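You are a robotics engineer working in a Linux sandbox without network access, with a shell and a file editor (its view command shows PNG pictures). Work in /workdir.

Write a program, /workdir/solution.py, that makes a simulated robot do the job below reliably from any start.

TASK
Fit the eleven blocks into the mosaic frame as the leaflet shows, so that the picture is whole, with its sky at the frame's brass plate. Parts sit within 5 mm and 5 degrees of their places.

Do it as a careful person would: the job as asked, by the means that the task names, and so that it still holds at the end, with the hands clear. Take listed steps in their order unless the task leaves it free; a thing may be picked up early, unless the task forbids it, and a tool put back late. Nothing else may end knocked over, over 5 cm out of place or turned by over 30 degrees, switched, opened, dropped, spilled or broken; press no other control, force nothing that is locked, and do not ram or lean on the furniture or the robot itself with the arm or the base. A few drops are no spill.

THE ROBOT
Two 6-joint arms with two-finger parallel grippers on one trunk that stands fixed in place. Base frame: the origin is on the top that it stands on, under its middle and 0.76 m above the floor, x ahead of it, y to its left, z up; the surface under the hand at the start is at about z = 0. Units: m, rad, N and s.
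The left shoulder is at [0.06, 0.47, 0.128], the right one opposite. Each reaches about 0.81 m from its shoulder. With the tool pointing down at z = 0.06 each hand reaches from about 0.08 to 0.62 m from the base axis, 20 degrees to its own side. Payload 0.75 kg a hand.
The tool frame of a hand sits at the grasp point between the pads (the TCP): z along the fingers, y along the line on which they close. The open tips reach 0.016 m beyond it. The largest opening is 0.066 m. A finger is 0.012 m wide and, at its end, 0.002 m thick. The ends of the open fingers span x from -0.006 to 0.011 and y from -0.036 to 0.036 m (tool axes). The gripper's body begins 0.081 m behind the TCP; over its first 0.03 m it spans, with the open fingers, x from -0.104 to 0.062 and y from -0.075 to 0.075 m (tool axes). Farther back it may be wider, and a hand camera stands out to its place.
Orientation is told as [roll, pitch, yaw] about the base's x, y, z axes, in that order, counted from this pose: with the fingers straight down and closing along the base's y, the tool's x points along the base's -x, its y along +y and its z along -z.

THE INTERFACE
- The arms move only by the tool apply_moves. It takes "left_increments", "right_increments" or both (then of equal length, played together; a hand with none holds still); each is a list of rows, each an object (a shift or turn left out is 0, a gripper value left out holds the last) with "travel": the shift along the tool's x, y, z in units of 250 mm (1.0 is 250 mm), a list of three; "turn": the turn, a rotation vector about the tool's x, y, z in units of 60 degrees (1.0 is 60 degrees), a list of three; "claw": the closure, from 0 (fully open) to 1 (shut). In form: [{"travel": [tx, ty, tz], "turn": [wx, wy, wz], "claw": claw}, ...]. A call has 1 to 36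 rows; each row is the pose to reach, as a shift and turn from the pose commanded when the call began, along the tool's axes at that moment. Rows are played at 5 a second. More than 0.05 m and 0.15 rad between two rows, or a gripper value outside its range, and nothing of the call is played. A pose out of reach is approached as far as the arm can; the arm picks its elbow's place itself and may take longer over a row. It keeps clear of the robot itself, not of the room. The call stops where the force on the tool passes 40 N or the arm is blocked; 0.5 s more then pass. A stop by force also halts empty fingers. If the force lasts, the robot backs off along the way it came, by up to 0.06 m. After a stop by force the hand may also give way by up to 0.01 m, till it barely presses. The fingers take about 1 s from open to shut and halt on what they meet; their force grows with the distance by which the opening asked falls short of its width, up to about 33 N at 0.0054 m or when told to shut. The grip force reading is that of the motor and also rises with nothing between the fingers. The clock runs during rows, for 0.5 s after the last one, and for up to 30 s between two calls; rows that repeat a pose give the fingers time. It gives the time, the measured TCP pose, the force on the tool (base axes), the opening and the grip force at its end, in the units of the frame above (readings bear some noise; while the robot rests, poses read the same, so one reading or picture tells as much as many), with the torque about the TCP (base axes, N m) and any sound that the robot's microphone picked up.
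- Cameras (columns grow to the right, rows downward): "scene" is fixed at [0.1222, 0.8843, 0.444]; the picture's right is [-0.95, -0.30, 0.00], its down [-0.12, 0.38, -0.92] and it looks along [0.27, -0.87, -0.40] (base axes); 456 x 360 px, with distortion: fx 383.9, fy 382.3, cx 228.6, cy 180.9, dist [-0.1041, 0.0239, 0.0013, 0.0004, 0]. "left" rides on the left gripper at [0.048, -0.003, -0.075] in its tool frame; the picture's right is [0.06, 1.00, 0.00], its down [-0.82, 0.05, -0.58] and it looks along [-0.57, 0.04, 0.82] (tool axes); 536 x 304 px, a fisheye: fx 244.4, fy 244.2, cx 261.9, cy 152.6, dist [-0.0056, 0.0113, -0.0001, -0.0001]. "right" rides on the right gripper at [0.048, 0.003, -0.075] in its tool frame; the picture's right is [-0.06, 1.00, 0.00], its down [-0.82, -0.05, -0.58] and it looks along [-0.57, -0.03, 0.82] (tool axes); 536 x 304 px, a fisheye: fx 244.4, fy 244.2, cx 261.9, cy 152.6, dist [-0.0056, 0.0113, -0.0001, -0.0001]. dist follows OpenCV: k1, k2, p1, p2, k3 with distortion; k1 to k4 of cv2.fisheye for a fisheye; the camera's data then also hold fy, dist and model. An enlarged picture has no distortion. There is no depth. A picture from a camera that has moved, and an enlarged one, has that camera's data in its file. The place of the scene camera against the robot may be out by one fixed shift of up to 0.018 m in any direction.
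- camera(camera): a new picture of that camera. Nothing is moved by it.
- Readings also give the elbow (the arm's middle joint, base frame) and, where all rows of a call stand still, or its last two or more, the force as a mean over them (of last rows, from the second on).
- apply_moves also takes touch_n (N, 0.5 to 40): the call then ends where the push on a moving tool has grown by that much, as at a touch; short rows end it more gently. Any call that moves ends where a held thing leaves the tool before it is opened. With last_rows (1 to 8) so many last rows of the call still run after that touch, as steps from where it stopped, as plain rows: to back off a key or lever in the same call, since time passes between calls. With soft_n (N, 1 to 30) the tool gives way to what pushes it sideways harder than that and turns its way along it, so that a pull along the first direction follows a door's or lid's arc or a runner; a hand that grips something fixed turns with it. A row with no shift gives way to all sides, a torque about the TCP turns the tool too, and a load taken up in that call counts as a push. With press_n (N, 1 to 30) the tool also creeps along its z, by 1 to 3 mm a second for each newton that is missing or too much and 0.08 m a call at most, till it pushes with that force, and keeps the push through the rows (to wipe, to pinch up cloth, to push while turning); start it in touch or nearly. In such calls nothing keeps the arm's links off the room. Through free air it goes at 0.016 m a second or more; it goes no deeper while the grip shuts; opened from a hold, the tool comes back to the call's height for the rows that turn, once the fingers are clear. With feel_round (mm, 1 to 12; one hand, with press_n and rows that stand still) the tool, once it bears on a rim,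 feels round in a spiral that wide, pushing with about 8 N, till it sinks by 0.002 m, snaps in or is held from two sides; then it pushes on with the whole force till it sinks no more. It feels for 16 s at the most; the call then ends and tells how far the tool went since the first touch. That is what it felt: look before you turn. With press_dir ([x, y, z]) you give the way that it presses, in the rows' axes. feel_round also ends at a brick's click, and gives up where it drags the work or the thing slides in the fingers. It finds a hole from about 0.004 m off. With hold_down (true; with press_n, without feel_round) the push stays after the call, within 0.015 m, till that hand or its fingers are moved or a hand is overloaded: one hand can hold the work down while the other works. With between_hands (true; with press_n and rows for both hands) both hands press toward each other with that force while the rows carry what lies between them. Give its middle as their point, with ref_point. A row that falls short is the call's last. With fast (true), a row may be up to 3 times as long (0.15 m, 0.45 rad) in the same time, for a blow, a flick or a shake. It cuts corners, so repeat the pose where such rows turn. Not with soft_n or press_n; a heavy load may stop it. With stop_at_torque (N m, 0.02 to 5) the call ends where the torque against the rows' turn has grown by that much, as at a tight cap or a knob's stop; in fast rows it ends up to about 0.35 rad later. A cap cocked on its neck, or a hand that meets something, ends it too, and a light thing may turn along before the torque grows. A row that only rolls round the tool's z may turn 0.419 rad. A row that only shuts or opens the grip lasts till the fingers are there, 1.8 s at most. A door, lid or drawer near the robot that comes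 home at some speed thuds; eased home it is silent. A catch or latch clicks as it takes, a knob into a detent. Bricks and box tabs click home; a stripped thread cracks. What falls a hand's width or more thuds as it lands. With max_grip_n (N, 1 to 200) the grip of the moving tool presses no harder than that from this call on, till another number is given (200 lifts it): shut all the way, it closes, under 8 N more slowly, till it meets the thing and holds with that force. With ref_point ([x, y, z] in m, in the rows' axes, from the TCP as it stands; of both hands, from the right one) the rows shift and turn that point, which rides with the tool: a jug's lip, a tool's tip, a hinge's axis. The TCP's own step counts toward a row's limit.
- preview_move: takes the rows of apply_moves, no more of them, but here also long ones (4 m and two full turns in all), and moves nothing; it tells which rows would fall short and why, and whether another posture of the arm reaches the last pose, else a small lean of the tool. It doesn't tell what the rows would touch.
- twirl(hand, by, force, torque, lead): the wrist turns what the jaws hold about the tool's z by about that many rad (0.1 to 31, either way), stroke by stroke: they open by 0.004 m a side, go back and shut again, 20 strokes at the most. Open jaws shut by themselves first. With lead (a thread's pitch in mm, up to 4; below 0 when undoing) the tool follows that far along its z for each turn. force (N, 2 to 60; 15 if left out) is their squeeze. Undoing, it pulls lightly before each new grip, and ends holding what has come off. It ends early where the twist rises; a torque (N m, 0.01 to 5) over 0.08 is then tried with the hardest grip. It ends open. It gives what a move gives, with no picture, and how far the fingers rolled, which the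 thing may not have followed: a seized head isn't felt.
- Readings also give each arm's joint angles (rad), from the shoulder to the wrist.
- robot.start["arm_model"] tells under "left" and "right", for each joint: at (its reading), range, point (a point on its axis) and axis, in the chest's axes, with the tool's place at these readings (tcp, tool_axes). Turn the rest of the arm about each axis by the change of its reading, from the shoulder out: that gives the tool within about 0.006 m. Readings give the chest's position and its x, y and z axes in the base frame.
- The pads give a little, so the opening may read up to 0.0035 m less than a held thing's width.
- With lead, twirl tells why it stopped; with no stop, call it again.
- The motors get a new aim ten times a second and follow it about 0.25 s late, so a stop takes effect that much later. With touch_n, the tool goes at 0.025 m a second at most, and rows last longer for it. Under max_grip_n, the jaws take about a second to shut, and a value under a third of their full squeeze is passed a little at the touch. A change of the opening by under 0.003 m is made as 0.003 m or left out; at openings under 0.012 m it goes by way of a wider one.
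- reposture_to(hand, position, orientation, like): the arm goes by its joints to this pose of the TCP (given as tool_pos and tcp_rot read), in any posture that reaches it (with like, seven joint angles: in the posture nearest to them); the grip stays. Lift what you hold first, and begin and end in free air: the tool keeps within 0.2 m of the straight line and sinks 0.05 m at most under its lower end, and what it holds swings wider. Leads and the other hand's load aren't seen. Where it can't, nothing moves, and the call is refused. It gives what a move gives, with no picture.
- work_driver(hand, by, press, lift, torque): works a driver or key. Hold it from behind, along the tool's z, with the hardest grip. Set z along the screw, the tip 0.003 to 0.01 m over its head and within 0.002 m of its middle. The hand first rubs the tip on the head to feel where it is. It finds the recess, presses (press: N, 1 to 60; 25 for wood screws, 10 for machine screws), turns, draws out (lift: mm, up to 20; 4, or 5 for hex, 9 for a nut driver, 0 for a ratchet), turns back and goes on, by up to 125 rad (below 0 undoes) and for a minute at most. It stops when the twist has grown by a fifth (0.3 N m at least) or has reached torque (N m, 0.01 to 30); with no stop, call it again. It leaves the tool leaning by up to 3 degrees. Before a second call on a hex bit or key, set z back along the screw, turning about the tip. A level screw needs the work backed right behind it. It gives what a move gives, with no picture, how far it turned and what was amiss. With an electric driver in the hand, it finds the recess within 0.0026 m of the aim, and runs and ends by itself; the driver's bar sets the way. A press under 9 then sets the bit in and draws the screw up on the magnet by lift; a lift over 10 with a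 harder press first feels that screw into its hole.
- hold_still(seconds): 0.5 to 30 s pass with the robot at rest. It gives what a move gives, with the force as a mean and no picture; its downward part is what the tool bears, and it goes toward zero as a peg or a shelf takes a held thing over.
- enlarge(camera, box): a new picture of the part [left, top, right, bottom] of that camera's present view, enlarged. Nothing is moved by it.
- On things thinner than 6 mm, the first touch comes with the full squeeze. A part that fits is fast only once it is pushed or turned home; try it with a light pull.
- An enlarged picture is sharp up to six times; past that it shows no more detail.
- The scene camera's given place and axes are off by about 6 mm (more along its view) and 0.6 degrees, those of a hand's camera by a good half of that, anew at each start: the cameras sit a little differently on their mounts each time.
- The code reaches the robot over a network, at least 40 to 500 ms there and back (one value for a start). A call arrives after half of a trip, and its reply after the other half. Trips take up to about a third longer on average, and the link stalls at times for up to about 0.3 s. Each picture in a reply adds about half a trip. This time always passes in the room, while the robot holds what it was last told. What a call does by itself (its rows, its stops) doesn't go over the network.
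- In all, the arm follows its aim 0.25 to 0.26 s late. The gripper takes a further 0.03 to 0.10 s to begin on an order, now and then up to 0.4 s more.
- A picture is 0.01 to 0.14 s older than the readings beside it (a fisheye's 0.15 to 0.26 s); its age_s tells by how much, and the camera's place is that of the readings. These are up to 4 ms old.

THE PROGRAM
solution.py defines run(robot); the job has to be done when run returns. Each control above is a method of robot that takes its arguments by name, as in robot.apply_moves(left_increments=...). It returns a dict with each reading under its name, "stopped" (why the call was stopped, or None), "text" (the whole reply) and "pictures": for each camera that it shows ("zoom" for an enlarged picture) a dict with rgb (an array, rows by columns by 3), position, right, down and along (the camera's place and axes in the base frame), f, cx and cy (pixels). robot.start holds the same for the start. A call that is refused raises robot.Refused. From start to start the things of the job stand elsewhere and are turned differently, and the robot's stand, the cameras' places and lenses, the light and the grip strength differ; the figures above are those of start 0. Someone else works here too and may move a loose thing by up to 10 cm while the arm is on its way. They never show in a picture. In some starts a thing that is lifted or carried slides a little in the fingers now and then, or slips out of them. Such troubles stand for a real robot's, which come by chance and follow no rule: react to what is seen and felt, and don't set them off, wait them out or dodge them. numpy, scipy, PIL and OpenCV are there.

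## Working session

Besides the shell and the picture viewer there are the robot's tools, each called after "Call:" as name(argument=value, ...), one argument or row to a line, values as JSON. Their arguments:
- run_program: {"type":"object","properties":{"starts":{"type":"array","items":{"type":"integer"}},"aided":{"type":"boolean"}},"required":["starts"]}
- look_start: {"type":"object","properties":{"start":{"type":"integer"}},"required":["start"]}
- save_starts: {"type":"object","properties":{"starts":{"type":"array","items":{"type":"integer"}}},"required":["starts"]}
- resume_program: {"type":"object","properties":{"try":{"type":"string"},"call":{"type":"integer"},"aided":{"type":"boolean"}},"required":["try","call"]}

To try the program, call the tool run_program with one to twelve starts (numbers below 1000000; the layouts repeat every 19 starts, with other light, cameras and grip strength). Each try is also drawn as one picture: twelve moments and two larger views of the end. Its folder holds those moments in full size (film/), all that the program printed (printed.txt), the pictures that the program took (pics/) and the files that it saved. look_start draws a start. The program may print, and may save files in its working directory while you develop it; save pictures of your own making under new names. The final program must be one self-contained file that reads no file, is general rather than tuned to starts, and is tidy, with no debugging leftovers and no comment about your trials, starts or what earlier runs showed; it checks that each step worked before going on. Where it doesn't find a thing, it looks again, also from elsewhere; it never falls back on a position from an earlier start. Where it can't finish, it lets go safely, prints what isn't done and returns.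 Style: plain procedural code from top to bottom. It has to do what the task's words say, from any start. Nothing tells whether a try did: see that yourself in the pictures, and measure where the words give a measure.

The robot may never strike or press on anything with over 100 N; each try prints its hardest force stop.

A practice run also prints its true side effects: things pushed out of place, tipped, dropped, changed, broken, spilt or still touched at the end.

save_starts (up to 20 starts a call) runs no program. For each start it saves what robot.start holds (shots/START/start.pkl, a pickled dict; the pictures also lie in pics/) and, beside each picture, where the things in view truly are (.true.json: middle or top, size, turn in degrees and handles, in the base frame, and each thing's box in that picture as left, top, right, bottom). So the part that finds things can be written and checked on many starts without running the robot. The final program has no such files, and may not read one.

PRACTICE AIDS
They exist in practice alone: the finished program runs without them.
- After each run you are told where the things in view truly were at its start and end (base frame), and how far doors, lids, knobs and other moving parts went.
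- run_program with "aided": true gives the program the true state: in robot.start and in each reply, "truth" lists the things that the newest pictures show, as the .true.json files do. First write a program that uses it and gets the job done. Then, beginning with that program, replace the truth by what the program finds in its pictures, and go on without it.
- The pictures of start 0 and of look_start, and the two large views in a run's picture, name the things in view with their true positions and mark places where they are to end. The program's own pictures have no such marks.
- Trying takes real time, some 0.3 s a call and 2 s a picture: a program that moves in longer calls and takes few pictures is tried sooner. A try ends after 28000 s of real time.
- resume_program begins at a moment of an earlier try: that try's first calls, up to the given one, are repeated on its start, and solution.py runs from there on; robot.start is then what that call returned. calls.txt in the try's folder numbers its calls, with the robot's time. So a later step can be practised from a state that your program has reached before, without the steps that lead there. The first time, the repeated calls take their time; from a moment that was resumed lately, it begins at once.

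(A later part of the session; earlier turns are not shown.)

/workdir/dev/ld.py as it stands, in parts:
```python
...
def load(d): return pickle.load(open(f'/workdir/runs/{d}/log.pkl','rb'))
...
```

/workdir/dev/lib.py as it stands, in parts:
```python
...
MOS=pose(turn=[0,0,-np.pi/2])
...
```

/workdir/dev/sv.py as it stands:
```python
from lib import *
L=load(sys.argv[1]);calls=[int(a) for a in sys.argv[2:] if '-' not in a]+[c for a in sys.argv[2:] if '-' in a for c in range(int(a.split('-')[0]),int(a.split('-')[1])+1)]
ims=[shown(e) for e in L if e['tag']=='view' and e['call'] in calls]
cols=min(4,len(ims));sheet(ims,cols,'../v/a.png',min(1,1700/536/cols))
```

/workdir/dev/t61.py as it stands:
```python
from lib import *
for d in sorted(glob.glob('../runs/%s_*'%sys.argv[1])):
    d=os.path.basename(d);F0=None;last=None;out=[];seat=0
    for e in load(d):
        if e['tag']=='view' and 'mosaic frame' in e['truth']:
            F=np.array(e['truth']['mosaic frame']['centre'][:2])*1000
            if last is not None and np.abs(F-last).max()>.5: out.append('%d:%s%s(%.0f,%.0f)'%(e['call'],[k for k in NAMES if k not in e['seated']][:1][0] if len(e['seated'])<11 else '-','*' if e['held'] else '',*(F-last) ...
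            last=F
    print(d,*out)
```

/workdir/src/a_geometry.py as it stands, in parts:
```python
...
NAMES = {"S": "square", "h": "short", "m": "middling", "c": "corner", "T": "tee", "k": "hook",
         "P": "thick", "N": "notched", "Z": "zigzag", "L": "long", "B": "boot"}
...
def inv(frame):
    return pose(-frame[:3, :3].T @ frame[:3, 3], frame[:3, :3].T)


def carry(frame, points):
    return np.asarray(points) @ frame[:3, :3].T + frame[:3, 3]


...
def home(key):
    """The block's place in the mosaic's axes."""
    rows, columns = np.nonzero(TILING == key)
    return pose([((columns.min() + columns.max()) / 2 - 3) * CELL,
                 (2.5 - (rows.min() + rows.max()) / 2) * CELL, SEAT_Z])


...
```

```bash
cd /workdir; mkdir -p bak/050; cp src/* bak/050/; grep -v "inch\|frame " runs/050_start464/say.txt | awk '$1>=205 && $1<=470' | cut -c1-190 | grep -v "  load " | head -170
```

```text
205 316s    NOW [1.7 -5.6 0.9 -21.4 -0.1 -1.9] off [-0.4 0.3 -0.1] yaw -0.1 tilt 1.2/2
213 324s   sight c 0.72 moved [-1.9 -1.3 0.1 8.6 -46.8 -2.8] off [-0.2 -0.5 0.0] yaw -0.6 tilt 2.5/0
213 324s SEAT c [-2.6 -0.6 -0.0 43.9 -3.3 -9.6] [1.2]
213 324s SEAT c [-2.6 -0.6 -0.0 43.9 -3.3 -9.6] [1.2]
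213 324s plan T left cost 0.06 at [-0.0 -0.0 -8.5] width 0.055 yaw 90 pitch 0 closing [-1.  0.  0.] open [66.0] draw 0 room [23.0 5.5] stage None
217 336s   sight T 0.84 moved [2.8 -1.7 -0.4 -7.8 -16.1 -7.2] off [2.8 -1.0 -1.0] yaw -0.1 tilt 0.1/0
219 338s   sight T 0.88 moved [0.2 0.5 0.3 -1.2 -0.8 1.7] off [3.0 -0.6 -0.7] yaw -0.0 tilt 0.1/0
227 346s   at grip [0.1 1.4 -1.5 16.0 16.1 2.0]
233 357s    NOW [-2.0 2.1 36.7 -6.3 14.1 12.2] off [-0.8 -1.1 1.7] yaw 0.7 tilt 0.9/1
233 357s   entry [3.5 -2.1 3.0] room [3.4] [1. 0. 0.]
237 360s    NOW [3.5 -0.4 23.9 0.4 11.0 2.8] off [-1.4 -0.6 0.9] yaw 0.2 tilt 0.6/1
237 360s   entry [3.5 -1.7 2.4] room [3.5] [1. 0. 0.]
240 362s    NOW [1.3 -0.5 10.8 -15.6 26.9 0.3] off [-1.3 -0.6 0.8] yaw 0.0 tilt 1.8/2
240 362s   rise [2.0]
246 368s    NOW [2.0 -0.2 2.0 -26.8 33.7 1.6] off [-0.9 -1.3 1.0] yaw 0.1 tilt 2.5/2
254 376s   sight T 0.85 moved [-1.8 -0.4 1.1 3.7 -3.0 0.7] off [-2.5 -0.6 1.4] yaw 0.1 tilt 0.1/0
254 376s SEAT T [-0.4 -4.5 1.4 -1.5 -0.2 2.4] [1.5]
254 376s SEAT T [-0.4 -4.5 1.4 -1.5 -0.2 2.4] [1.5]
254 376s plan k right cost 0.63 at [14.0 -21.0 -8.5] width 0.027 yaw -90 pitch 0 closing [ 1. -0.  0.] open [42.0] draw 0 room [94.3 7.5] stage None
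258 388s   sight k 0.75 moved [-0.6 -1.4 0.6 6.6 -17.1 -7.2] off [-1.4 -0.4 -0.0] yaw -0.0 tilt 0.0/0
260 390s   sight k 0.81 moved [-0.2 0.4 -0.2 0.3 0.3 0.5] off [-1.6 -0.1 -0.3] yaw 0.0 tilt 0.0/0
264 394s   at grip [-0.5 0.0 -0.3 -9.5 8.2 0.2]
269 400s    NOW [2.6 -2.7 31.9 -2.6 -23.3 5.9] off [-0.6 -0.4 -0.1] yaw 0.3 tilt 1.3/1
269 400s   entry [-0.5 0.8 -9.3] room [2.7] [1. 0. 0.]
272 402s    NOW [0.2 0.2 24.5 -6.5 -14.9 -10.6] off [-0.7 -0.0 0.5] yaw 0.4 tilt 0.9/1
272 402s   entry [-0.6 0.9 -9.0] room [2.7] [1. 0. 0.]
276 405s    NOW [1.4 -0.5 14.3 -20.9 -31.0 -7.7] off [-0.3 -1.1 0.2] yaw 0.6 tilt 2.1/2
276 405s   rise [2.0]
281 410s    NOW [-0.5 -2.5 1.2 -11.1 -22.9 -3.0] off [1.6 -0.3 0.2] yaw 0.8 tilt 1.5/1
289 418s   sight k 0.7 moved [-4.1 -0.8 -1.1 18.7 -16.0 -5.7] off [-0.8 0.3 -0.3] yaw 0.4 tilt 0.0/0
289 418s SEAT k [0.7 -2.8 -0.3 -0.5 -0.3 6.1] [-0.3]
289 418s SEAT k [0.7 -2.8 -0.3 -0.5 -0.3 6.1] [-0.3]
289 418s   between [-2.2] [0.8]
289 418s plan P right cost 0.13 at [-0.0 -0.0 -8.5] width 0.055 yaw 90 pitch 0 closing [-1.  0.  0.] open [66.0] draw 0 room [21.1 5.5] stage None
291 422s   sight P 0.83 moved [-0.4 0.2 0.1 5.0 -0.6 -2.5] off [-1.0 -0.4 -0.5] yaw 0.2 tilt 0.1/0
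293 424s   sight P 0.71 moved [-0.1 0.4 -0.3 -0.1 0.3 3.0] off [-1.1 0.0 -0.8] yaw 0.3 tilt 0.1/0
297 428s   at grip [-0.0 -0.3 -1.0 -14.0 16.0 -0.5]
303 439s    NOW [1.7 -2.8 34.8 0.9 13.2 1.4] off [-0.8 0.2 -0.2] yaw 0.1 tilt 0.8/0
303 439s   entry [-0.5 -4.6 2.4] room [2.5] [1. 0. 0.]
305 440s    NOW [-1.2 -3.7 24.9 -3.8 8.0 0.9] off [-0.7 -0.9 -0.1] yaw 0.1 tilt 0.5/0
305 440s   entry [-0.6 -4.2 1.7] room [2.5] [1. 0. 0.]
309 444s    NOW [0.0 -3.5 12.9 -15.6 -18.3 4.9] off [0.7 -0.8 -1.1] yaw 0.3 tilt 1.4/1
309 444s   rise [2.0]
312 446s    NOW [1.2 -5.7 2.6 -23.1 -31.0 1.7] off [-0.5 -0.9 -0.4] yaw 0.1 tilt 2.2/3
320 454s   sight P 0.68 moved [-2.2 0.8 -2.2 24.2 -12.9 1.0] off [-2.4 0.3 0.0] yaw 0.4 tilt 0.1/0
320 454s SEAT P [1.7 -0.4 0.0 -0.8 -0.5 7.8] [0.1]
320 454s SEAT P [1.7 -0.4 0.0 -0.8 -0.5 7.8] [0.1]
320 454s   between [-0.6] [-1.4]
320 454s stroke m right cost 0.0 spot [0.0 -28.0 0.0] shift [0.0 -9.4 0.0] axis [ 0.  0. -1.] x [-1.  0.  0.]
322 456s   sight m 0.79 moved [0.0 0.5 1.8 0.1 -1.2 -7.2] off [-1.6 0.1 1.7] yaw 0.2 tilt 0.1/0
325 462s   pressed [0.2 1.6 -0.7 5.3 -2.3 0.1] [0.7, 3.2, 14.9]
326 464s   dragged [0.0 -9.4 0.0] [-0.2 -2.1 -0.8 32.1 -14.8 7.7] [3.8, 12.0, 9.1]
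330 468s   sight m 0.76 moved [0.8 -0.3 -0.7 -0.0 -0.2 8.7] off [-0.8 0.8 1.0] yaw 0.7 tilt 0.1/0
330 468s   between [-0.9] [-1.5]
330 468s stroke m right cost 0.0 spot [0.0 -28.0 0.0] shift [0.0 -9.5 0.0] axis [ 0.  0. -1.] x [-1.  0.  0.]
332 470s   sight m 0.76 moved [0.4 -0.0 -0.2 0.1 0.1 1.2] off [-0.4 0.8 0.8] yaw 0.7 tilt 0.1/0
337 478s   pressed [-0.9 0.8 0.0 5.9 -1.2 1.3] [1.3, 3.2, 15.3]
338 480s   dragged [0.0 -9.5 0.0] [-1.4 -2.0 0.0 28.5 -15.8 6.9] [4.7, 10.1, 8.2]
342 484s   sight m 0.76 moved [0.3 -0.2 -0.2 0.1 0.4 7.6] off [-0.1 0.6 0.6] yaw 0.2 tilt 0.0/0
342 484s plan N left cost 1.24 at [14.0 0.0 -8.5] width 0.027 yaw -90 pitch 0 closing [ 1. -0.  0.] open [42.0] draw 0 room [104.9 6.5] stage None
345 493s   sight N 0.85 moved [3.5 3.1 1.2 0.6 -0.2 5.0] off [0.1 0.4 0.3] yaw -0.2 tilt 0.0/0
347 495s   sight N 0.93 moved [0.1 0.1 -0.0 -0.1 -0.1 -0.5] off [0.2 0.5 0.2] yaw -0.2 tilt 0.0/0
354 502s   at grip [0.5 0.9 -0.7 22.8 22.0 -2.9]
360 510s    NOW [-3.7 3.0 31.5 -8.1 6.7 2.8] off [0.1 0.6 0.5] yaw 0.2 tilt 0.6/1
360 510s   entry [-0.0 -1.9 25.2] room [0.6] [0. 1. 0.]
365 515s    NOW [-0.8 3.8 23.8 0.5 5.3 30.5] off [-0.2 -0.2 -0.2] yaw -0.3 tilt 0.3/1
365 515s   entry [-0.0 -1.9 25.2] room [0.6] [0. 1. 0.]
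372 522s   rub
374 526s    NOW [-0.0 1.3 18.9 -46.6 13.1 19.5] off [-0.3 -0.1 -0.1] yaw 0.1 tilt 2.8/3
374 526s SETBACK the notched block caught on a neighbour
378 529s    NOW [-1.1 3.9 33.2 4.0 2.4 0.3] off [-0.1 0.0 0.2] yaw 0.0 tilt 0.3/1
378 529s   entry [0.1 -1.9 29.7] room [0.7] [0. 1. 0.]
383 534s    NOW [-2.6 2.3 21.2 -8.6 22.1 33.4] off [0.4 1.4 -1.8] yaw -0.1 tilt 1.4/2
383 534s   entry [0.1 -1.9 29.7] room [0.7] [0. 1. 0.]
392 543s   rub
394 547s    NOW [-0.6 1.6 19.9 -1.2 -6.9 31.7] off [-0.4 0.7 -0.1] yaw -0.2 tilt 0.4/0
394 547s SETBACK the notched block caught on a neighbour
398 550s    NOW [-1.3 2.2 33.0 5.6 -4.4 4.0] off [-0.8 0.4 -0.0] yaw 0.2 tilt 0.4/0
398 550s   entry [0.5 -1.7 33.6] room [0.3] [1. 0. 0.]
403 555s    NOW [-0.7 1.4 23.5 -3.4 -5.1 38.5] off [-0.5 -0.2 -0.5] yaw 0.2 tilt 0.3/0
403 555s   entry [0.5 -1.7 33.6] room [0.3] [1. 0. 0.]
412 564s   rub
414 568s    NOW [-1.5 2.3 19.7 -1.5 -6.3 33.2] off [-0.7 0.6 -0.3] yaw -0.1 tilt 0.4/0
414 568s SETBACK the notched block caught on a neighbour
425 580s   sight N 0.86 moved [1.0 0.9 -0.0 -10.7 -8.3 1.1] off [0.5 -0.5 0.6] yaw 0.2 tilt 0.0/0
425 580s   between [0.4] [-1.0]
425 580s stroke m right cost 0.0 spot [0.0 -28.0 0.0] shift [0.0 -9.0 0.0] axis [ 0.  0. -1.] x [-1.  0.  0.]
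429 591s   sight m 0.76 moved [0.3 -0.6 -0.3 0.1 -0.1 2.0] off [0.3 1.0 0.3] yaw 0.3 tilt 0.0/0
433 598s   pressed [-0.5 1.8 0.3 5.2 -0.8 -4.1] [-0.1, 2.8, 15.1]
434 600s   dragged [0.0 -9.0 0.0] [-1.0 -0.2 0.5 30.7 -17.5 0.7] [4.6, 10.9, 9.1]
438 604s   sight m 0.76 moved [0.0 -0.2 -0.0 -0.1 0.3 -3.3] off [0.3 0.7 0.2] yaw 0.1 tilt 0.0/0
438 604s   between [-0.0] [-0.2]
438 604s stroke m right cost 0.0 spot [0.0 -28.0 0.0] shift [0.0 -8.2 0.0] axis [ 0.  0. -1.] x [-1.  0.  0.]
440 606s   sight m 0.75 moved [0.2 -0.0 -0.3 -0.0 0.0 -2.1] off [0.5 0.7 -0.0] yaw -0.0 tilt 0.0/0
445 614s   pressed [1.8 1.2 0.9 10.7 -2.4 -1.1] [3.9, 7.0, 5.2]
446 616s   dragged [0.0 -8.2 0.0] [1.2 -0.7 0.9 29.3 -16.9 2.5] [4.7, 9.7, 10.0]
450 620s   sight m 0.77 moved [0.1 -0.1 0.1 -0.1 0.2 3.3] off [0.6 0.6 0.0] yaw 0.2 tilt 0.0/0
450 620s plan N left cost 1.24 at [14.0 0.0 -8.5] width 0.027 yaw -90 pitch 0 closing [ 1. -0.  0.] open [42.0] draw 0 room [18.0 6.5] stage None
454 633s   sight N 0.85 moved [0.7 -0.3 -0.5 -0.2 -0.9 -1.1] off [1.3 -0.9 0.1] yaw 0.2 tilt 0.0/0
456 634s   sight N 0.88 moved [-0.1 0.2 0.2 -0.6 0.1 0.0] off [1.2 -0.7 0.3] yaw 0.2 tilt 0.0/0
464 643s   at grip [2.1 1.0 0.5 17.3 17.5 2.8]
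469 648s    NOW [-4.0 2.8 31.5 -13.3 9.1 2.3] off [-0.1 -0.1 -0.5] yaw 0.1 tilt 0.9/1
469 648s   entry [1.0 -0.3 18.2] room [0.7] [0. 1. 0.]
```

```bash
cd /workdir; grep -v "inch\|frame " runs/050_start464/say.txt | awk '$1>=469' | cut -c1-150 | grep -v "  load \|at grip\|rub\|sight N" | head -70;  grep  "SEAT" runs/050_start464/say.txt | uniq | head; cd dev; python3 t61.py 050; python3 - <<'E'
from lib import *
L=load('050_start464')
last={}
for e in L:
    if e['tag']=='view' and e['call']>60:
        out=[]
        for n,t in e['truth'].items():
            k=[k for k in NAMES if NAMES[k]+' mosaic block'==n]
            k=k[0] if k else ('F' if n=='mosaic frame' else None)
            if not k or (k!='F' and (abs(t['centre'][2]-.031)>.001 or k=='N')): continue
            c=np.array(t['centre'][:2])-[.3,-.05]
            o=carry(inv(MOS),np.r_[c,0])[:2]-(home(k)[:2,3] if k!='F' else 0)
            o=tuple(np.round(o*1000).astype(int))+(int(t['yaw']+90),)
            if last.get(k)!=o: out.append('%s(%d,%d,%d)'%(k,*o));last[k]=o
        if out: print(e['call'],*out)
E
python3 sv.py 050_start464 342 374 394 450
```

```text
469 648s    NOW [-4.0 2.8 31.5 -13.3 9.1 2.3] off [-0.1 -0.1 -0.5] yaw 0.1 tilt 0.9/1
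469 648s   entry [1.0 -0.3 18.2] room [0.7] [0. 1. 0.]
474 653s    NOW [0.1 1.9 22.6 -6.2 11.0 18.4] off [-0.0 -0.2 -0.4] yaw 0.1 tilt 0.7/1
474 653s   entry [1.0 -0.3 18.2] room [0.7] [0. 1. 0.]
481 662s    NOW [-0.5 4.6 20.0 -2.4 4.3 20.9] off [0.6 0.4 -0.0] yaw 0.2 tilt 0.3/1
481 662s SETBACK the notched block caught on a neighbour
485 665s    NOW [-3.3 4.3 32.3 1.8 4.4 3.3] off [0.2 0.3 0.3] yaw 0.2 tilt 0.3/1
485 665s   entry [1.0 -0.4 16.0] room [0.8] [0. 1. 0.]
490 669s    NOW [1.5 3.4 27.0 1.1 2.5 20.1] off [0.4 0.5 -0.0] yaw 0.2 tilt 0.2/1
490 669s   entry [1.0 -0.4 16.0] room [0.8] [0. 1. 0.]
501 683s    NOW [0.5 3.2 19.8 2.9 15.4 20.1] off [0.2 0.3 -0.2] yaw 0.2 tilt 0.9/2
501 683s SETBACK the notched block caught on a neighbour
505 686s    NOW [-1.0 5.3 32.1 -0.5 1.5 5.2] off [0.3 1.0 0.1] yaw 0.3 tilt 0.1/1
505 686s   entry [1.0 -0.4 16.0] room [0.8] [0. 1. 0.]
510 690s    NOW [-0.1 4.6 22.3 -10.5 2.3 16.1] off [0.7 0.1 0.3] yaw -0.1 tilt 0.6/0
510 690s   entry [1.0 -0.4 16.0] room [0.8] [0. 1. 0.]
517 699s    NOW [-1.0 7.2 19.9 -8.7 -1.9 26.5] off [0.3 0.1 -0.1] yaw -0.5 tilt 0.5/0
517 699s SETBACK the notched block caught on a neighbour
528 711s   between [1.4] [2.1]
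528 711s stroke T left cost 0.0 spot [14.0 0.0 0.0] shift [-0.0 9.4 -0.0] axis [ 0.  0. -1.] x [-1.  0.  0.]
531 719s   sight T 0.82 moved [-0.3 -0.4 0.1 0.5 0.7 13.7] off [0.2 0.1 0.1] yaw -0.3 tilt 0.0/0
536 726s   pressed [3.2 -0.6 0.3 -11.1 -4.1 -0.8] [1.6, -4.4, 16.3]
537 728s   dragged [-0.0 9.4 -0.0] [2.6 2.5 0.4 -29.2 -14.7 -2.5] [4.9, -12.0, 8.5]
541 732s   sight T 0.83 moved [0.1 -0.3 0.0 -0.0 -0.4 2.0] off [0.3 -0.2 0.1] yaw -0.1 tilt 0.0/0
541 732s   between [2.2] [2.1]
541 732s stroke T left cost 0.0 spot [14.0 0.0 0.0] shift [-0.0 10.2 -0.0] axis [ 0.  0. -1.] x [-1.  0.  0.]
543 734s   sight T 0.84 moved [-0.1 -0.0 0.0 0.2 -0.3 -1.2] off [0.1 -0.2 0.1] yaw -0.2 tilt 0.0/0
548 742s   pressed [4.9 -1.8 0.6 -12.1 -4.4 1.7] [4.7, -9.8, 6.1]
549 744s   dragged [-0.0 10.2 -0.0] [3.7 4.1 0.6 -35.3 -14.7 -4.3] [6.0, -13.6, 9.0]
553 748s   sight T 0.84 moved [0.2 0.2 -0.1 -0.1 0.4 1.5] off [0.3 -0.0 0.1] yaw -0.1 tilt 0.0/0
553 748s plan N left cost 1.24 at [14.0 0.0 -8.5] width 0.027 yaw -90 pitch 0 closing [ 1. -0.  0.] open [42.0] draw 0 room [17.4 6.5] stage None
571 773s    NOW [-2.2 -2.1 30.3 -20.0 12.9 0.1] off [0.1 0.1 0.3] yaw 0.0 tilt 1.4/1
571 773s   entry [3.0 0.1 33.9] room [0.8] [0. 1. 0.]
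576 777s    NOW [1.2 6.5 20.0 -4.6 1.5 36.6] off [-0.4 -0.3 0.0] yaw 0.1 tilt 0.3/0
576 777s   entry [2.9 0.1 30.0] room [0.8] [0. 1. 0.]
583 786s    NOW [2.7 5.4 19.8 -2.1 0.4 37.4] off [-0.6 0.3 -0.2] yaw 0.1 tilt 0.1/1
583 786s SETBACK the notched block caught on a neighbour
587 790s    NOW [-2.4 5.3 32.1 4.4 -1.0 4.5] off [0.2 0.4 0.1] yaw 0.3 tilt 0.3/1
587 790s   entry [2.9 0.0 28.5] room [0.8] [0. 1. 0.]
592 794s    NOW [0.3 6.0 24.4 -0.0 -2.0 29.7] off [-0.0 0.7 0.4] yaw -0.3 tilt 0.1/0
592 794s   entry [3.0 0.0 27.7] room [0.8] [0. 1. 0.]
603 807s    NOW [1.6 6.0 20.0 -5.4 -4.1 32.6] off [0.1 0.5 0.0] yaw -0.1 tilt 0.4/0
603 807s SETBACK the notched block caught on a neighbour
615 826s END ShmcTkP worst 2.8 mm 1.3 deg
67 115s SEAT S [-0.5 0.7 -0.9 0.3 0.3 6.4] [-0.9]
104 161s SEAT h [-1.0 0.7 0.1 -0.0 0.2 -2.6] [0.1]
181 282s SEAT m [-2.3 0.6 0.9 0.3 0.0 -5.3] [0.9]
213 324s SEAT c [-2.6 -0.6 -0.0 43.9 -3.3 -9.6] [1.2]
254 376s SEAT T [-0.4 -4.5 1.4 -1.5 -0.2 2.4] [1.5]
289 418s SEAT k [0.7 -2.8 -0.3 -0.5 -0.3 6.1] [-0.3]
320 454s SEAT P [1.7 -0.4 0.0 -0.8 -0.5 7.8] [0.1]
050_start444 124:S(1,1) 322:k(0,-1) 408:N(0,1)
050_start445 69:S(1,1) 133:m(1,2) 234:k(0,-1) 439:B(0,1)
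050_start451 123:S(1,2) 153:h(1,0) 187:m(1,1) 383:N(-1,1)
050_start460 158:h(1,0) 191:m(0,1) 317:k(0,-1) 349:P(0,-1) 409:N(-1,2) 421:Z(1,0) 467:Z(0,-1) 573:B(0,1)
050_start461 105:S(1,1) 206:m(2,3) 349:k(0,-1) 398:P(0,-1) 458:N(0,2) 552:L*(0,-1) 593:B*(0,1)
050_start462 103:S(0,1) 138:h(1,0) 309:k(0,-2) 395:N(0,1)
050_start464 104:h(1,0) 213:c(0,1) 289:k(0,-1) 603:N*(0,-1)
050_start465 72:S(1,1) 331:P(0,-1) 382:N(0,1) 517:B(-1,0)
050_start466 97:h(1,0) 131:m(0,1) 233:k(0,-2) 455:B*(0,1)
050_start467 59:S(0,1) 127:h(1,0) 163:m(1,2) 319:P(-1,-1) 359:N*(1,0) 383:N(-1,1) 417:Z*(1,0) 538:B(-1,0)
050_start468 88:S(1,1) 260:k(0,-1) 471:B(0,1)
050_start472 97:S(1,1) 350:P(0,-1) 406:N(0,1) 458:Z(0,-1)
61 F(0,0,0)
67 S(0,1,0)
104 S(-1,1,0) h(-2,1,0) F(0,1,0)
174 m(5,-5,0)
181 m(-3,1,0)
213 c(-3,0,0) F(-1,1,0)
254 T(-1,-2,0)
281 c(-3,-3,-2)
289 h(-1,1,0) m(-2,1,0) c(-3,-1,0) k(1,-2,0) F(0,1,0)
320 S(0,1,0) c(-3,1,0) k(1,1,0) T(0,-2,0) P(2,2,0)
330 m(-1,1,0) c(-2,1,0)
342 m(-1,1,1)
376 S(-1,1,0) h(-1,0,0)
394 S(0,1,0) h(0,0,0)
414 h(1,0,1) m(0,1,1) c(-1,1,1) T(1,-1,1)
438 h(0,0,0)
450 c(0,1,1)
481 h(1,1,1)
501 h(2,1,1) m(2,1,1) c(1,1,1) T(2,-1,2)
517 h(3,1,1)
583 m(3,1,0) c(2,1,0) T(3,-1,2)
603 T(3,0,2) F(1,1,0)
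```

View /workdir/v/a.png

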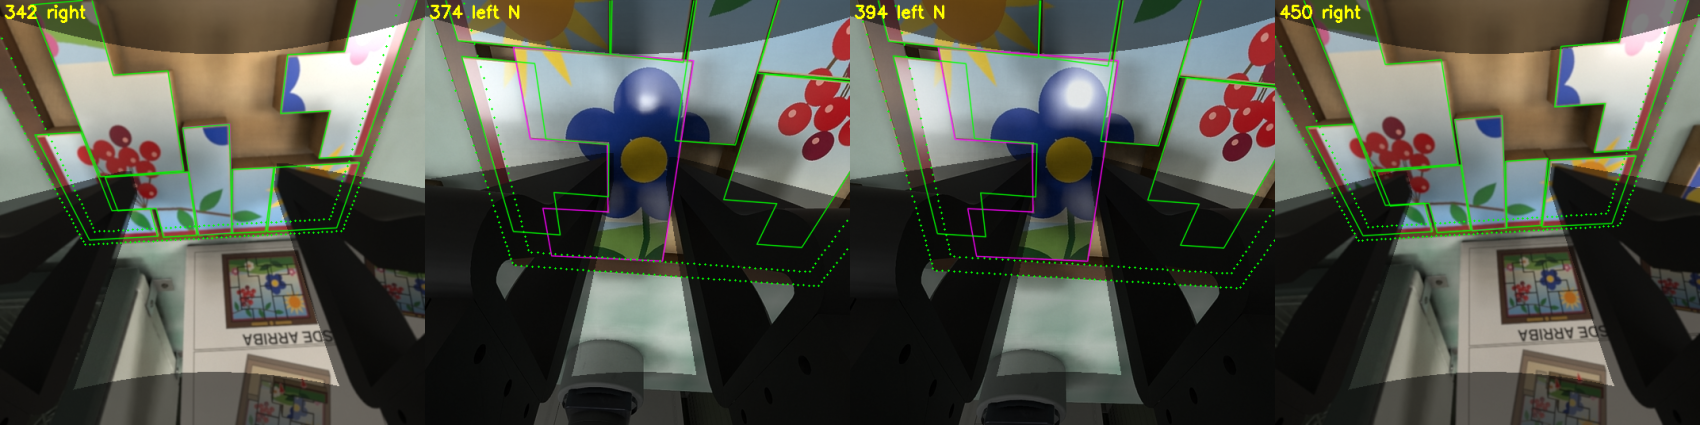

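```bash
cd /workdir; awk '$1>=357 && $1<=395' runs/050_start464/say.txt | grep -v "frame \|load" | cut -c1-170; cat src/d_arm.py | sed -n '/^def lag/,$p'
```

```text
360 510s    NOW [-3.7 3.0 31.5 -8.1 6.7 2.8] off [0.1 0.6 0.5] yaw 0.2 tilt 0.6/1
360 510s   entry [-0.0 -1.9 25.2] room [0.6] [0. 1. 0.]
360 510s       inch [-4.6 -4.2 -6.6 -15.1 -12.0 22.4] step [-10.4 12.0 -0.0 0.0 -13.9 -33.9] [0.0 0.0 0.0 0.0 0.0 0.0]
361 512s       inch [-3.3 -1.0 0.9 -13.0 -14.3 -2.4] step [-6.4 0.0 0.0 0.0 0.0 -5.6] [-0.0 0.0 0.0 0.0 -0.0 -0.0]
362 513s       inch [-3.1 -1.5 1.3 -17.0 -16.3 -4.5] step [-6.4 -2.7 0.0 0.0 0.0 -2.6] [-2.0 0.0 0.0 0.0 0.0 -0.0]
363 514s       inch [-1.6 -0.6 1.1 -14.9 -16.3 -4.5] step [-6.8 -1.9 0.0 8.5 0.0 -4.8] [-0.0 -0.0 0.0 0.0 0.0 -0.0]
365 515s    NOW [-0.8 3.8 23.8 0.5 5.3 30.5] off [-0.2 -0.2 -0.2] yaw -0.3 tilt 0.3/1
365 515s   entry [-0.0 -1.9 25.2] room [0.6] [0. 1. 0.]
365 515s       inch [-5.4 -1.3 -0.1 -11.6 -2.4 -5.3] step [-10.3 0.0 0.0 0.0 4.5 -5.1] [-2.0 -0.0 0.0 0.0 0.0 -0.0]
366 516s       inch [-0.5 -1.8 1.1 -22.1 -11.3 -2.7] step [0.0 -2.6 -0.0 -5.0 -5.7 2.7] [-0.0 0.0 0.0 0.0 0.0 -0.0]
367 517s       inch [-0.6 0.6 -4.5 -5.4 -8.9 -4.5] step [0.0 8.2 -0.0 -1.4 0.0 3.6] [0.0 -0.0 0.0 -0.0 -0.0 2.0]
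368 518s       inch [-0.8 0.4 0.0 -10.3 -17.4 0.5] step [0.0 0.0 0.0 -2.2 2.8 0.0] [0.0 0.0 0.0 -0.0 0.0 0.0]
369 519s       inch [-0.6 -0.2 -0.1 -13.4 -18.6 6.4] step [0.0 -0.0 0.0 -2.3 0.0 -6.7] [0.0 0.0 0.0 -2.0 0.0 0.0]
370 520s       inch [-0.9 0.7 -4.4 -3.9 -15.2 5.4] step [-6.0 8.5 -0.0 12.0 0.0 -14.1] [0.0 0.0 0.0 -0.0 0.0 -2.0]
371 521s       inch [-1.1 1.1 -4.4 -10.3 -4.8 1.2] step [0.0 8.1 0.0 -2.2 2.3 -2.1] [-0.0 0.0 0.0 0.0 0.0 -0.0]
372 522s   rub
374 526s    NOW [-0.0 1.3 18.9 -46.6 13.1 19.5] off [-0.3 -0.1 -0.1] yaw 0.1 tilt 2.8/3
374 526s SETBACK the notched block caught on a neighbour
378 529s    NOW [-1.1 3.9 33.2 4.0 2.4 0.3] off [-0.1 0.0 0.2] yaw 0.0 tilt 0.3/1
378 529s   entry [0.1 -1.9 29.7] room [0.7] [0. 1. 0.]
378 529s       inch [-5.6 -1.8 -8.3 -11.0 0.4 29.4] step [-10.0 15.4 -0.0 0.0 -3.5 -41.2] [0.0 0.0 0.0 0.0 0.0 0.0]
379 531s       inch [-3.2 -1.3 1.7 -20.8 -6.5 -4.5] step [0.0 -3.8 0.0 -15.1 0.0 5.1] [-0.0 0.0 0.0 0.0 -0.0 -0.0]
380 532s       inch [-2.4 0.1 -1.4 -13.7 -18.5 -2.1] step [-8.8 2.9 -0.0 11.5 3.4 -9.7] [0.0 -0.0 0.0 -0.0 0.0 0.0]
381 533s       inch [-3.1 -2.1 3.5 -29.7 -16.8 -3.3] step [-6.9 -7.1 0.0 0.0 0.0 -4.7] [-2.0 0.0 0.0 0.0 0.0 -0.0]
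383 534s    NOW [-2.6 2.3 21.2 -8.6 22.1 33.4] off [0.4 1.4 -1.8] yaw -0.1 tilt 1.4/2
383 534s   entry [0.1 -1.9 29.7] room [0.7] [0. 1. 0.]
383 534s       inch [-4.2 -2.9 -0.0 -24.1 -9.7 -3.6] step [-9.2 0.0 0.0 0.0 -4.2 -6.5] [-0.0 -0.0 0.0 0.0 0.0 -0.0]
384 535s       inch [-3.5 0.3 -0.6 -14.0 -8.8 -2.4] step [0.0 0.0 -0.0 -14.2 6.6 4.3] [-0.0 0.0 0.0 0.0 -0.0 -0.0]
385 536s       inch [-2.3 -2.0 -0.5 -18.7 -27.1 -0.9] step [-5.3 0.0 0.0 0.0 -4.3 -5.2] [0.0 0.0 0.0 -0.0 0.0 0.0]
386 537s       inch [-2.1 0.7 -4.4 -1.9 -25.4 -0.2] step [-12.5 8.9 -0.0 22.8 3.0 -17.1] [-2.0 0.0 0.0 0.0 -0.0 -2.0]
387 538s       inch [-3.1 -1.8 0.0 -19.2 -9.8 -2.9] step [0.0 0.0 -0.0 -15.9 -2.5 4.6] [-0.0 0.0 0.0 0.0 0.0 -0.0]
388 539s       inch [-3.0 -1.2 0.5 -11.0 -22.8 -2.4] step [-6.1 0.0 0.0 0.0 0.0 -4.3] [0.0 0.0 0.0 -0.0 -0.0 0.0]
389 540s       inch [-3.1 -1.1 0.4 -11.0 -22.8 -2.4] step [-6.2 0.0 0.0 0.0 0.0 -4.7] [-2.0 0.0 0.0 0.0 0.0 -2.0]
390 541s       inch [-3.3 -0.3 -4.0 -3.2 -21.4 -2.5] step [-13.2 8.3 0.0 18.0 0.0 -15.6] [-4.0 0.0 0.0 0.0 0.0 -4.0]
391 542s       inch [-3.2 0.6 -3.3 -8.4 -4.2 -6.7] step [-5.1 6.1 0.0 0.0 5.3 0.0] [-0.0 0.0 0.0 0.0 0.0 -0.0]
392 543s   rub
394 547s    NOW [-0.6 1.6 19.9 -1.2 -6.9 31.7] off [-0.4 0.7 -0.1] yaw -0.2 tilt 0.4/0
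394 547s SETBACK the notched block caught on a neighbour
def lag(arm, joints, way):
    """How far weight and friction leave each joint from its command when it last turned the given way."""
    radius = arm.upper * np.sin(joints[1]) + arm.fore * np.sin(joints[1] + joints[2])
    return (np.array([0, 0.037 * radius, 0.008, 0, 0, 0])
            - way * np.array([0.0027, 0.028 * radius, 0.007, 0.0027, 0.003, 0.0025]))


def note(job, reply):
    for arm in job.arms:
        arm.joints, arm.width = inverse(arm, read_tool(reply, arm.name)), reply[arm.name + "_width"]
    job.reply = reply  #D


def play(job, arm, commands, opening=None, **limits):
    """Send joint commands as rows, adding rows where they lie too far apart."""
    dense = [arm.command]
    for command in commands:
        step = np.abs(gap(links(arm, dense[-1])[-1], links(arm, command)[-1]))
        count = int(max(np.linalg.norm(step[:3]) / 0.047, np.linalg.norm(step[3:]) / 0.143)) + 1
        dense += list(np.linspace(dense[-1], command, count + 1)[1:])
    claw = {} if opening is None else {"claw": float(np.clip(1 - opening / WIDEST, 0, 1))}
    for first in range(1, len(dense), 20):
        back = inv(links(arm, arm.command)[-1])
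        tools = [back @ links(arm, command)[-1] for command in dense[first:first + 20]]
        rows = [dict(claw, travel=(tool[:3, 3] / 0.25).tolist(), turn=(rotvec(tool) * 3 / np.pi).tolist())
                for tool in tools]
        reply = job.robot.apply_moves(**{arm.name + "_increments": rows}, **limits)
        note(job, reply)
        arm.command = dense[first:first + 20][-1]
        job.log.append(dict(tag="move", t=reply["t"], hand=arm.name, command=arm.command, joints=arm.joints, way=arm.way, tool=tool_of(job, arm), force=reply[arm.name + "_wrist_force"], width=arm.width, stopped=reply["stopped"], text=reply["text"] if reply["stopped"] or "sound" in reply["text"] or "hear" in reply["text"] else "")); job.calls += 1  #D
        if reply["stopped"] or "out of reach" in reply["text"]:
            arm.way, arm.astray = np.zeros(6), True
            arm.command = arm.joints - (0 if reply["stopped"] else lag(arm, arm.joints, arm.way))
            raise Setback("the %s arm was stopped: %s" % (arm.name, reply["stopped"] or "out of reach"))


def follow(job, arm, postures, opening=None, rest=2):
    """Go through joint readings, commanding each beyond the joints' friction."""
    commands, last, arm.stuck = [], arm.joints, np.zeros(6)
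    for joints in postures:
        arm.way = np.where(np.abs(joints - last) > 0.0005, np.sign(joints - last), arm.way)
        commands.append(joints - lag(arm, joints, arm.way))
        last = joints
    play(job, arm, commands + commands[-1:] * rest, opening)


def inch(job, arm, tool, point, leeway):
    """One small step toward a pose, exact to about leeway for a point on the tool; tells whether one was of use.

    Every joint that turns adds its scatter, so only those turn that do more good
    than that. The others are commanded to the middle of their friction, where they stick.
    """
    leeway = np.array([leeway, leeway, 0.0013, 0.018, 0.018, leeway / 0.05])
    before, now = arm.joints, job.room @ tool_of(job, arm)
    error = gap(now @ pose(point), job.room @ tool @ pose(point)) / leeway
    slope = jacobian_of(arm, before + arm.offsets)
    slope[:3] += np.cross(slope[3:].T, now[:3, :3] @ point).T
    slopes = slope / leeway[:, None] * JOINT_SETS[:, None]
    steps = np.linalg.pinv(slopes) @ error * JOINT_SETS
    left = ((error - (slopes @ steps[..., None])[..., 0]) ** 2).sum(1)
    step = steps[np.argmin(left + ((slopes ** 2).sum(1) * (SCATTER ** 2 / 2 + (0.06 * steps) ** 2)).sum(1))]
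    say(job, "      inch", mm(error * leeway), "step", mm(step), mm(arm.stuck * (arm.stuck * step > 0)))  #D
    if step.any():
        arm.way = np.where(step, np.sign(step), np.sign(arm.way) * [0, 0.5, 0, 0, 0, 0])
        more = arm.stuck * (arm.stuck * step > 0)
        play(job, arm, [before + step + more - lag(arm, before, arm.way)] * 2)
        held_back = step * (arm.joints - before) < step ** 2 / 4
        arm.stuck = np.clip(more + 0.002 * np.sign(step), -0.005, 0.005) * held_back
    return step.any()


def raised(arm, tool, height):
    """The pose from which the shoulder alone lowers the tool by this height onto the given one."""
    step = jacobian_of(arm, arm.joints)[:, 1]
    return nudged(tool, step * height / step[2])


def miss(job, arm, tool, point):
    """How far a point on the tool is from its place at this pose: sideways, counting yaw too, and upward."""
    height = carry(tool_of(job, arm), point)[2] - carry(tool, point)[2]
    off = gap(raised(arm, tool, height) @ pose(point), tool_of(job, arm) @ pose(point))
    return np.linalg.norm(off[[0, 1, 5]] * [1, 1, 0.04]), height


def settle(job, arm, tool, point, leeway, steps=4):
    for _ in range(steps):
        sideways, height = miss(job, arm, tool, point)
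        if (sideways < leeway and abs(height) < 0.0015) or not inch(job, arm, tool, point, leeway / 1.4):
            break


def sink(job, arm, tool, point, leeway, depth):
    """Go down through a pose to this depth below it in gentle steps, lining up first; tells whether it got there."""
    stalls = 0
    for _ in range(12):
        height = miss(job, arm, tool, point)[1]
        if height < 0.0012 - depth or stalls == 2:
            break
        if height > -0.0015 and not stalls:
            settle(job, arm, raised(arm, tool, height), point, leeway, 3)
            height = miss(job, arm, tool, point)[1]
        inch(job, arm, raised(arm, tool, min(max(height - 0.0045, -depth), height - 0.003)), point, 0.0008)
        stalls = stalls + 1 if miss(job, arm, tool, point)[1] > height - 0.0012 else 0
    return miss(job, arm, tool, point)[1] < 0.002 - depth


def set_fingers(job, arm, opening, force=200):
    play(job, arm, [arm.command] * 2, opening, max_grip_n=force)


def reposture(job, arm, joints):
    """Go to a posture by the robot's own way, which also sets the command exactly."""
    tool = links(arm, joints)[-1]
    angles = Rotation.from_matrix(tool[:3, :3] @ DOWN).as_euler("xyz")
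    note(job, job.robot.reposture_to(hand=arm.name, position=tool[:3, 3].tolist(), orientation=angles.tolist()))
    arm.command, arm.astray = joints, False
    job.calls += 1  #D


# ---------------------------------------------------------------- keeping clear

# Boxes as x, y and z ranges in millimetres: the workplace in the room's axes, the robot in the base's.
FURNITURE = ((146, 450, -450, -70, 0, 260),  # drying box
             (102, 150, -345, -327, 65, 190),  # its handle
             (125, 150, -425, -385, 60, 100),  # its knob
             (90, 250, -612, -450, 0, 60),  # its cord
             (40, 250, -612, -565, 0, 200),  # its plug
             (-900, 900, -900, -612, 0, 900),  # wall
             (132, 300, -30, 390, 0, 50), (150, 300, -30, 390, 0, 130), (179, 300, -30, 390, 0, 290),  # leaflet
             (38, 102, 418, 482, 0, 60),  # cup
             (25, 260, 482, 620, 0, 60))  # bowl
GROUND = ((-900, 900, -900, 900, -100, 0), (-120, 120, -400, 400, -100, 9))
ROBOT = ((-100, 60, -60, 60, 0, 800), (-40, 145, 385, 555, 0, 30), (-40, 145, -555, -385, 0, 30),
         (-10, 125, 405, 535, 0, 160), (-10, 125, -535, -405, 0, 160))
# In the mosaic's axes: floor, rims and the plate's knob.
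FRAME = ((-125, 125, -111, 111, 0, 21), (-112.5, -98.5, -98.5, 98.5, 0, 31), (98.5, 112.5, -98.5, 98.5, 0, 31),
         (-112.5, 112.5, -98.5, -84.5, 0, 31), (-112.5, 112.5, 84.5, 98.5, 0, 31), (-5, 5, 87, 97, 0, 36))
# In the tool's axes: rail, bracket, camera and motor.
BODY = ((-26, 26, -76, 76, -105, -79), (-113, -25, -23, 23, -145, -100), (26, 63, -13, 13, -95, -65),
        (-35, 40, -42, 42, -215, -105))


def boxes(ranges, frame=np.eye(4)):
    """Solids, one to a row: the pose that leads into the box's own axes, and its half sizes."""
    ranges = np.reshape(ranges, (-1, 3, 2)) * MM
    return np.array([np.r_[inv(frame @ pose(r.mean(1)))[:3].ravel(), (r[:, 1] - r[:, 0]) / 2] for r in ranges])


def block_boxes(key, place):
    half = (CELL / 2 - INSET) / MM
    return boxes([(x - half, x + half, y - half, y + half, -THICK / MM, 0) for x, y in CELLS[key] / MM], place)


def shell(ranges, step):
    """Points on a box's surface."""
    ranges = np.reshape(ranges, (3, 2))
    axes = [np.linspace(low, high, int((high - low) / step) + 2) for low, high in ranges]
    points = np.stack(np.meshgrid(*axes), -1).reshape(-1, 3)
    return points[(points[..., None] == ranges).any((1, 2))] * MM


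def finger_points(opening):
    depths = (-70, -50, -30, -15, -4, 3, 8, 12, 16.4)
    profile = [np.interp(depths, (-50, -30, 16.4), sizes) for sizes in
               ((-24, -18, -1.3), (27, 19, 8.7), (4, 3, 0), (28, 22, 2))]
    points = np.array([(x, y, z) for z, x0, x1, y0, y1 in zip(depths, *profile)
                       for x in (x0, (x0 + x1) / 2, x1) for y in (y0, y1)]) * MM + [0, opening / 2, 0]
    return np.vstack([points, points * [1, -1, 1]])


def block_points(key):
    points = np.vstack([outline(key), walk(outline(key), 0.009)[0], CELLS[key]])
    return np.vstack([at_height(points, 0), at_height(points, -THICK)])


BODY_POINTS = np.vstack([shell(ranges, 18) for ranges in BODY])
# Points on the fingers, each with the distance at which the robot keeps it from the axis of the arm's foot.
GUARDED = np.array([(0, y, z, radius) for y in (-40, 40) for z, radius in ((0, 119), (-45, 130))]) * MM


def distances(points, solids):
    """Each point's distance from the nearest solid; below 0 inside it."""
    frames = solids[:, :12].reshape(-1, 3, 4)
    beyond = np.abs(frames[:, :, :3] @ points.T + frames[:, :, 3:]) - solids[:, 12:, None]
    return (np.linalg.norm(np.maximum(beyond, 0), axis=1) + np.minimum(beyond.max(1), 0)).min(0)


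def distance(points, solids):
    return distances(points, solids).min(initial=1)


def scenery(job, blocks):
    """The solids to keep well away from, and the low ones that the fingers work among."""
    return SimpleNamespace(
        tall=np.vstack([boxes(FURNITURE), boxes(ROBOT, inv(job.room))]),
        low=np.vstack([boxes(GROUND), boxes(FRAME, job.mosaic)] + [block_boxes(*item) for item in blocks.items()]))


def room_for(job, arm, scene, joints, extra):
    """How much room is to spare at a posture: for the arm and hand, and for the extra points on the tool."""
    frames = [inv(job.room) @ frame for frame in links(arm, joints + arm.offsets)]
    limbs = np.vstack([carry(frames[1], [[-0.05, 0, 0.22], [-0.06, 0, 0.29]]),
                       carry(frames[2], at_height(np.zeros((7, 2)), np.linspace(0, arm.fore, 7)))])
    tool = tool_of(job, arm, joints)
    body, extra = carry(tool, BODY_POINTS), carry(tool, extra)
    x, y, z = (carry(links(arm, joints)[-1], GUARDED[:, :3]) - arm.shoulder * [1, 1, 0]).T
    return (min(distance(limbs, scene.tall) - 0.05, distance(body, scene.tall) - 0.008,
                distance(body[body[:, 2] < 0.1], scene.low) - 0.008,
                np.maximum(np.hypot(x, y) - GUARDED[:, 3], z - 0.12).min()),
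            min(distance(extra, scene.tall) - 0.002, distance(extra[extra[:, 2] < 0.1], scene.low)))


def line(job, arm, tools, step=0.035):
    """Postures along straight lines through tool poses, swinging about the vertical the way the roll joint can."""
    ends = [posture(job, arm, tool) for tool in tools]
    if any(end is None for end in ends):
        return None
    postures = ends[:1]
    for start, end, change in zip(tools, tools[1:], np.diff(ends, axis=0)):
        swing = change[0] - change[5] + wrapped(yaw_of(end @ inv(start)) - change[0] + change[5])
        rest = gap(nudged(start, np.array([0, 0, 0, 0, 0, swing])), end)
        count = int(max(np.linalg.norm(rest[:3]) / step, (abs(swing) + np.linalg.norm(rest[3:])) / 0.125)) + 1
        for part in np.arange(1, count + 1) / count:
            turn = rot([0, 0, (part - 1) * swing]) @ rot(part * rest[3:]) @ rot([0, 0, swing]) @ start[:3, :3]
            postures.append(posture(job, arm, pose(start[:3, 3] + part * rest[:3], turn)))
            if postures[-1] is None or np.abs(postures[-1] - postures[-2]).max() > 0.5:
                return None
    return postures[1:]


def route(job, arm, scene, start, goal, extra):
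    """Postures along the shortest of some simple ways that is clear, or None."""
    def via(tool, height, drawn_in, upright):
        x, y, z = carry(tool, [0, 0, -max(height - tool[2, 3], 0) / max(-tool[2, 2], 0.5)])
        turn = rot([0, 0, yaw_of(tool @ pose(turn=DOWN))]) @ DOWN if upright else tool[:3, :3]
        return pose([-0.06, np.clip(y, -0.27, 0.3), z] if drawn_in else [x, y, z], turn)

    def rooms(joints):
        return *room_for(job, arm, scene, joints, extra), distance(carry(tool_of(job, arm, joints), extra), scene.low)

    def clear(postures):
        return postures and all((rooms(joints) >= needed).all() for joints in postures)

    ends = [posture(job, arm, tool) for tool in (start, goal)]
    if ends[0] is None or ends[1] is None:
        return None
    needed = np.minimum(np.minimum(*map(rooms, ends)) - 0.002, 0.012)
    ways = [[start, goal]]
    for shift, height in product(([0, 0, 0], [-0.04, 0, 0.003], [-0.04, 0, 0.012]), (0.09, 0.115, 0.16)):
        out = shifted(start, shift)
        for first, second, upright in np.ndindex(2, 2, 2):
            leaving = [via(out, height, *how) for how in ((0, 0), (first, 0), (first, upright))]
            arriving = [via(goal, height, *how) for how in ((second, upright), (second, 0), (0, 0))]
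            ways.append([start, out, *leaving, *arriving, goal])
    for way in ways:
        way = [way[0]] + [tool for last, tool in zip(way, way[1:]) if np.abs(tool - last).max() > 1e-6]
        postures = line(job, arm, way if len(way) > 1 else way * 2)
        if clear(postures):
            return postures
    postures = [joints for a, b in ((ends[0], parked(arm)), (parked(arm), ends[1]))
                for joints in np.linspace(a, b, int(np.abs(b - a).max() / 0.06) + 2)[1:]]
    return postures if clear(postures) else None


def load_of(key, hold, opening):
    """Points on the fingers and on the block between them, in the tool's axes."""
    fingers = finger_points(opening)
    return fingers if key is None else np.vstack([fingers, carry(hold, block_points(key))])


def go(job, arm, goal, opening=None):
    """Take the tool to a pose along a clear way."""
    load = load_of(arm.held, arm.hold, max(arm.width, opening or 0))
    postures = route(job, arm, scenery(job, job.blocks), tool_of(job, arm), goal, load)
    if postures is None:
        raise Setback("no clear way for the %s arm" % arm.name)
    follow(job, arm, postures, opening, 3)


def straight(job, arm, goal, step=0.012, opening=None, rest=2):
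    postures = line(job, arm, [tool_of(job, arm), goal], step)
    if postures is None:
        raise Setback("out of the %s arm's reach" % arm.name)
    follow(job, arm, postures, opening, rest)


def back_off(job, arm):
    """Lift the hand clear of what it works among, and put its command right after a stop."""
    tool, scene = tool_of(job, arm), scenery(job, {})
    if tool[2, 3] < 0.08:
        goals = [shifted(tool, shift) for shift in ([0, 0, 0.03], -0.03 * tool[:3, 2], [-0.02, 0, 0.025])]
        postures = [joints for joints in (posture(job, arm, goal) for goal in goals) if joints is not None]
        if postures:
            best = max(postures, key=lambda joints: min(room_for(job, arm, scene, joints, TIP[None])[0], 0))
            follow(job, arm, np.linspace(arm.joints, best, 4)[1:])
        else:
            follow(job, arm, [arm.joints - [0, 0.06, 0, 0, 0, 0]])
    if arm.astray:
        reposture(job, arm, arm.command)
```

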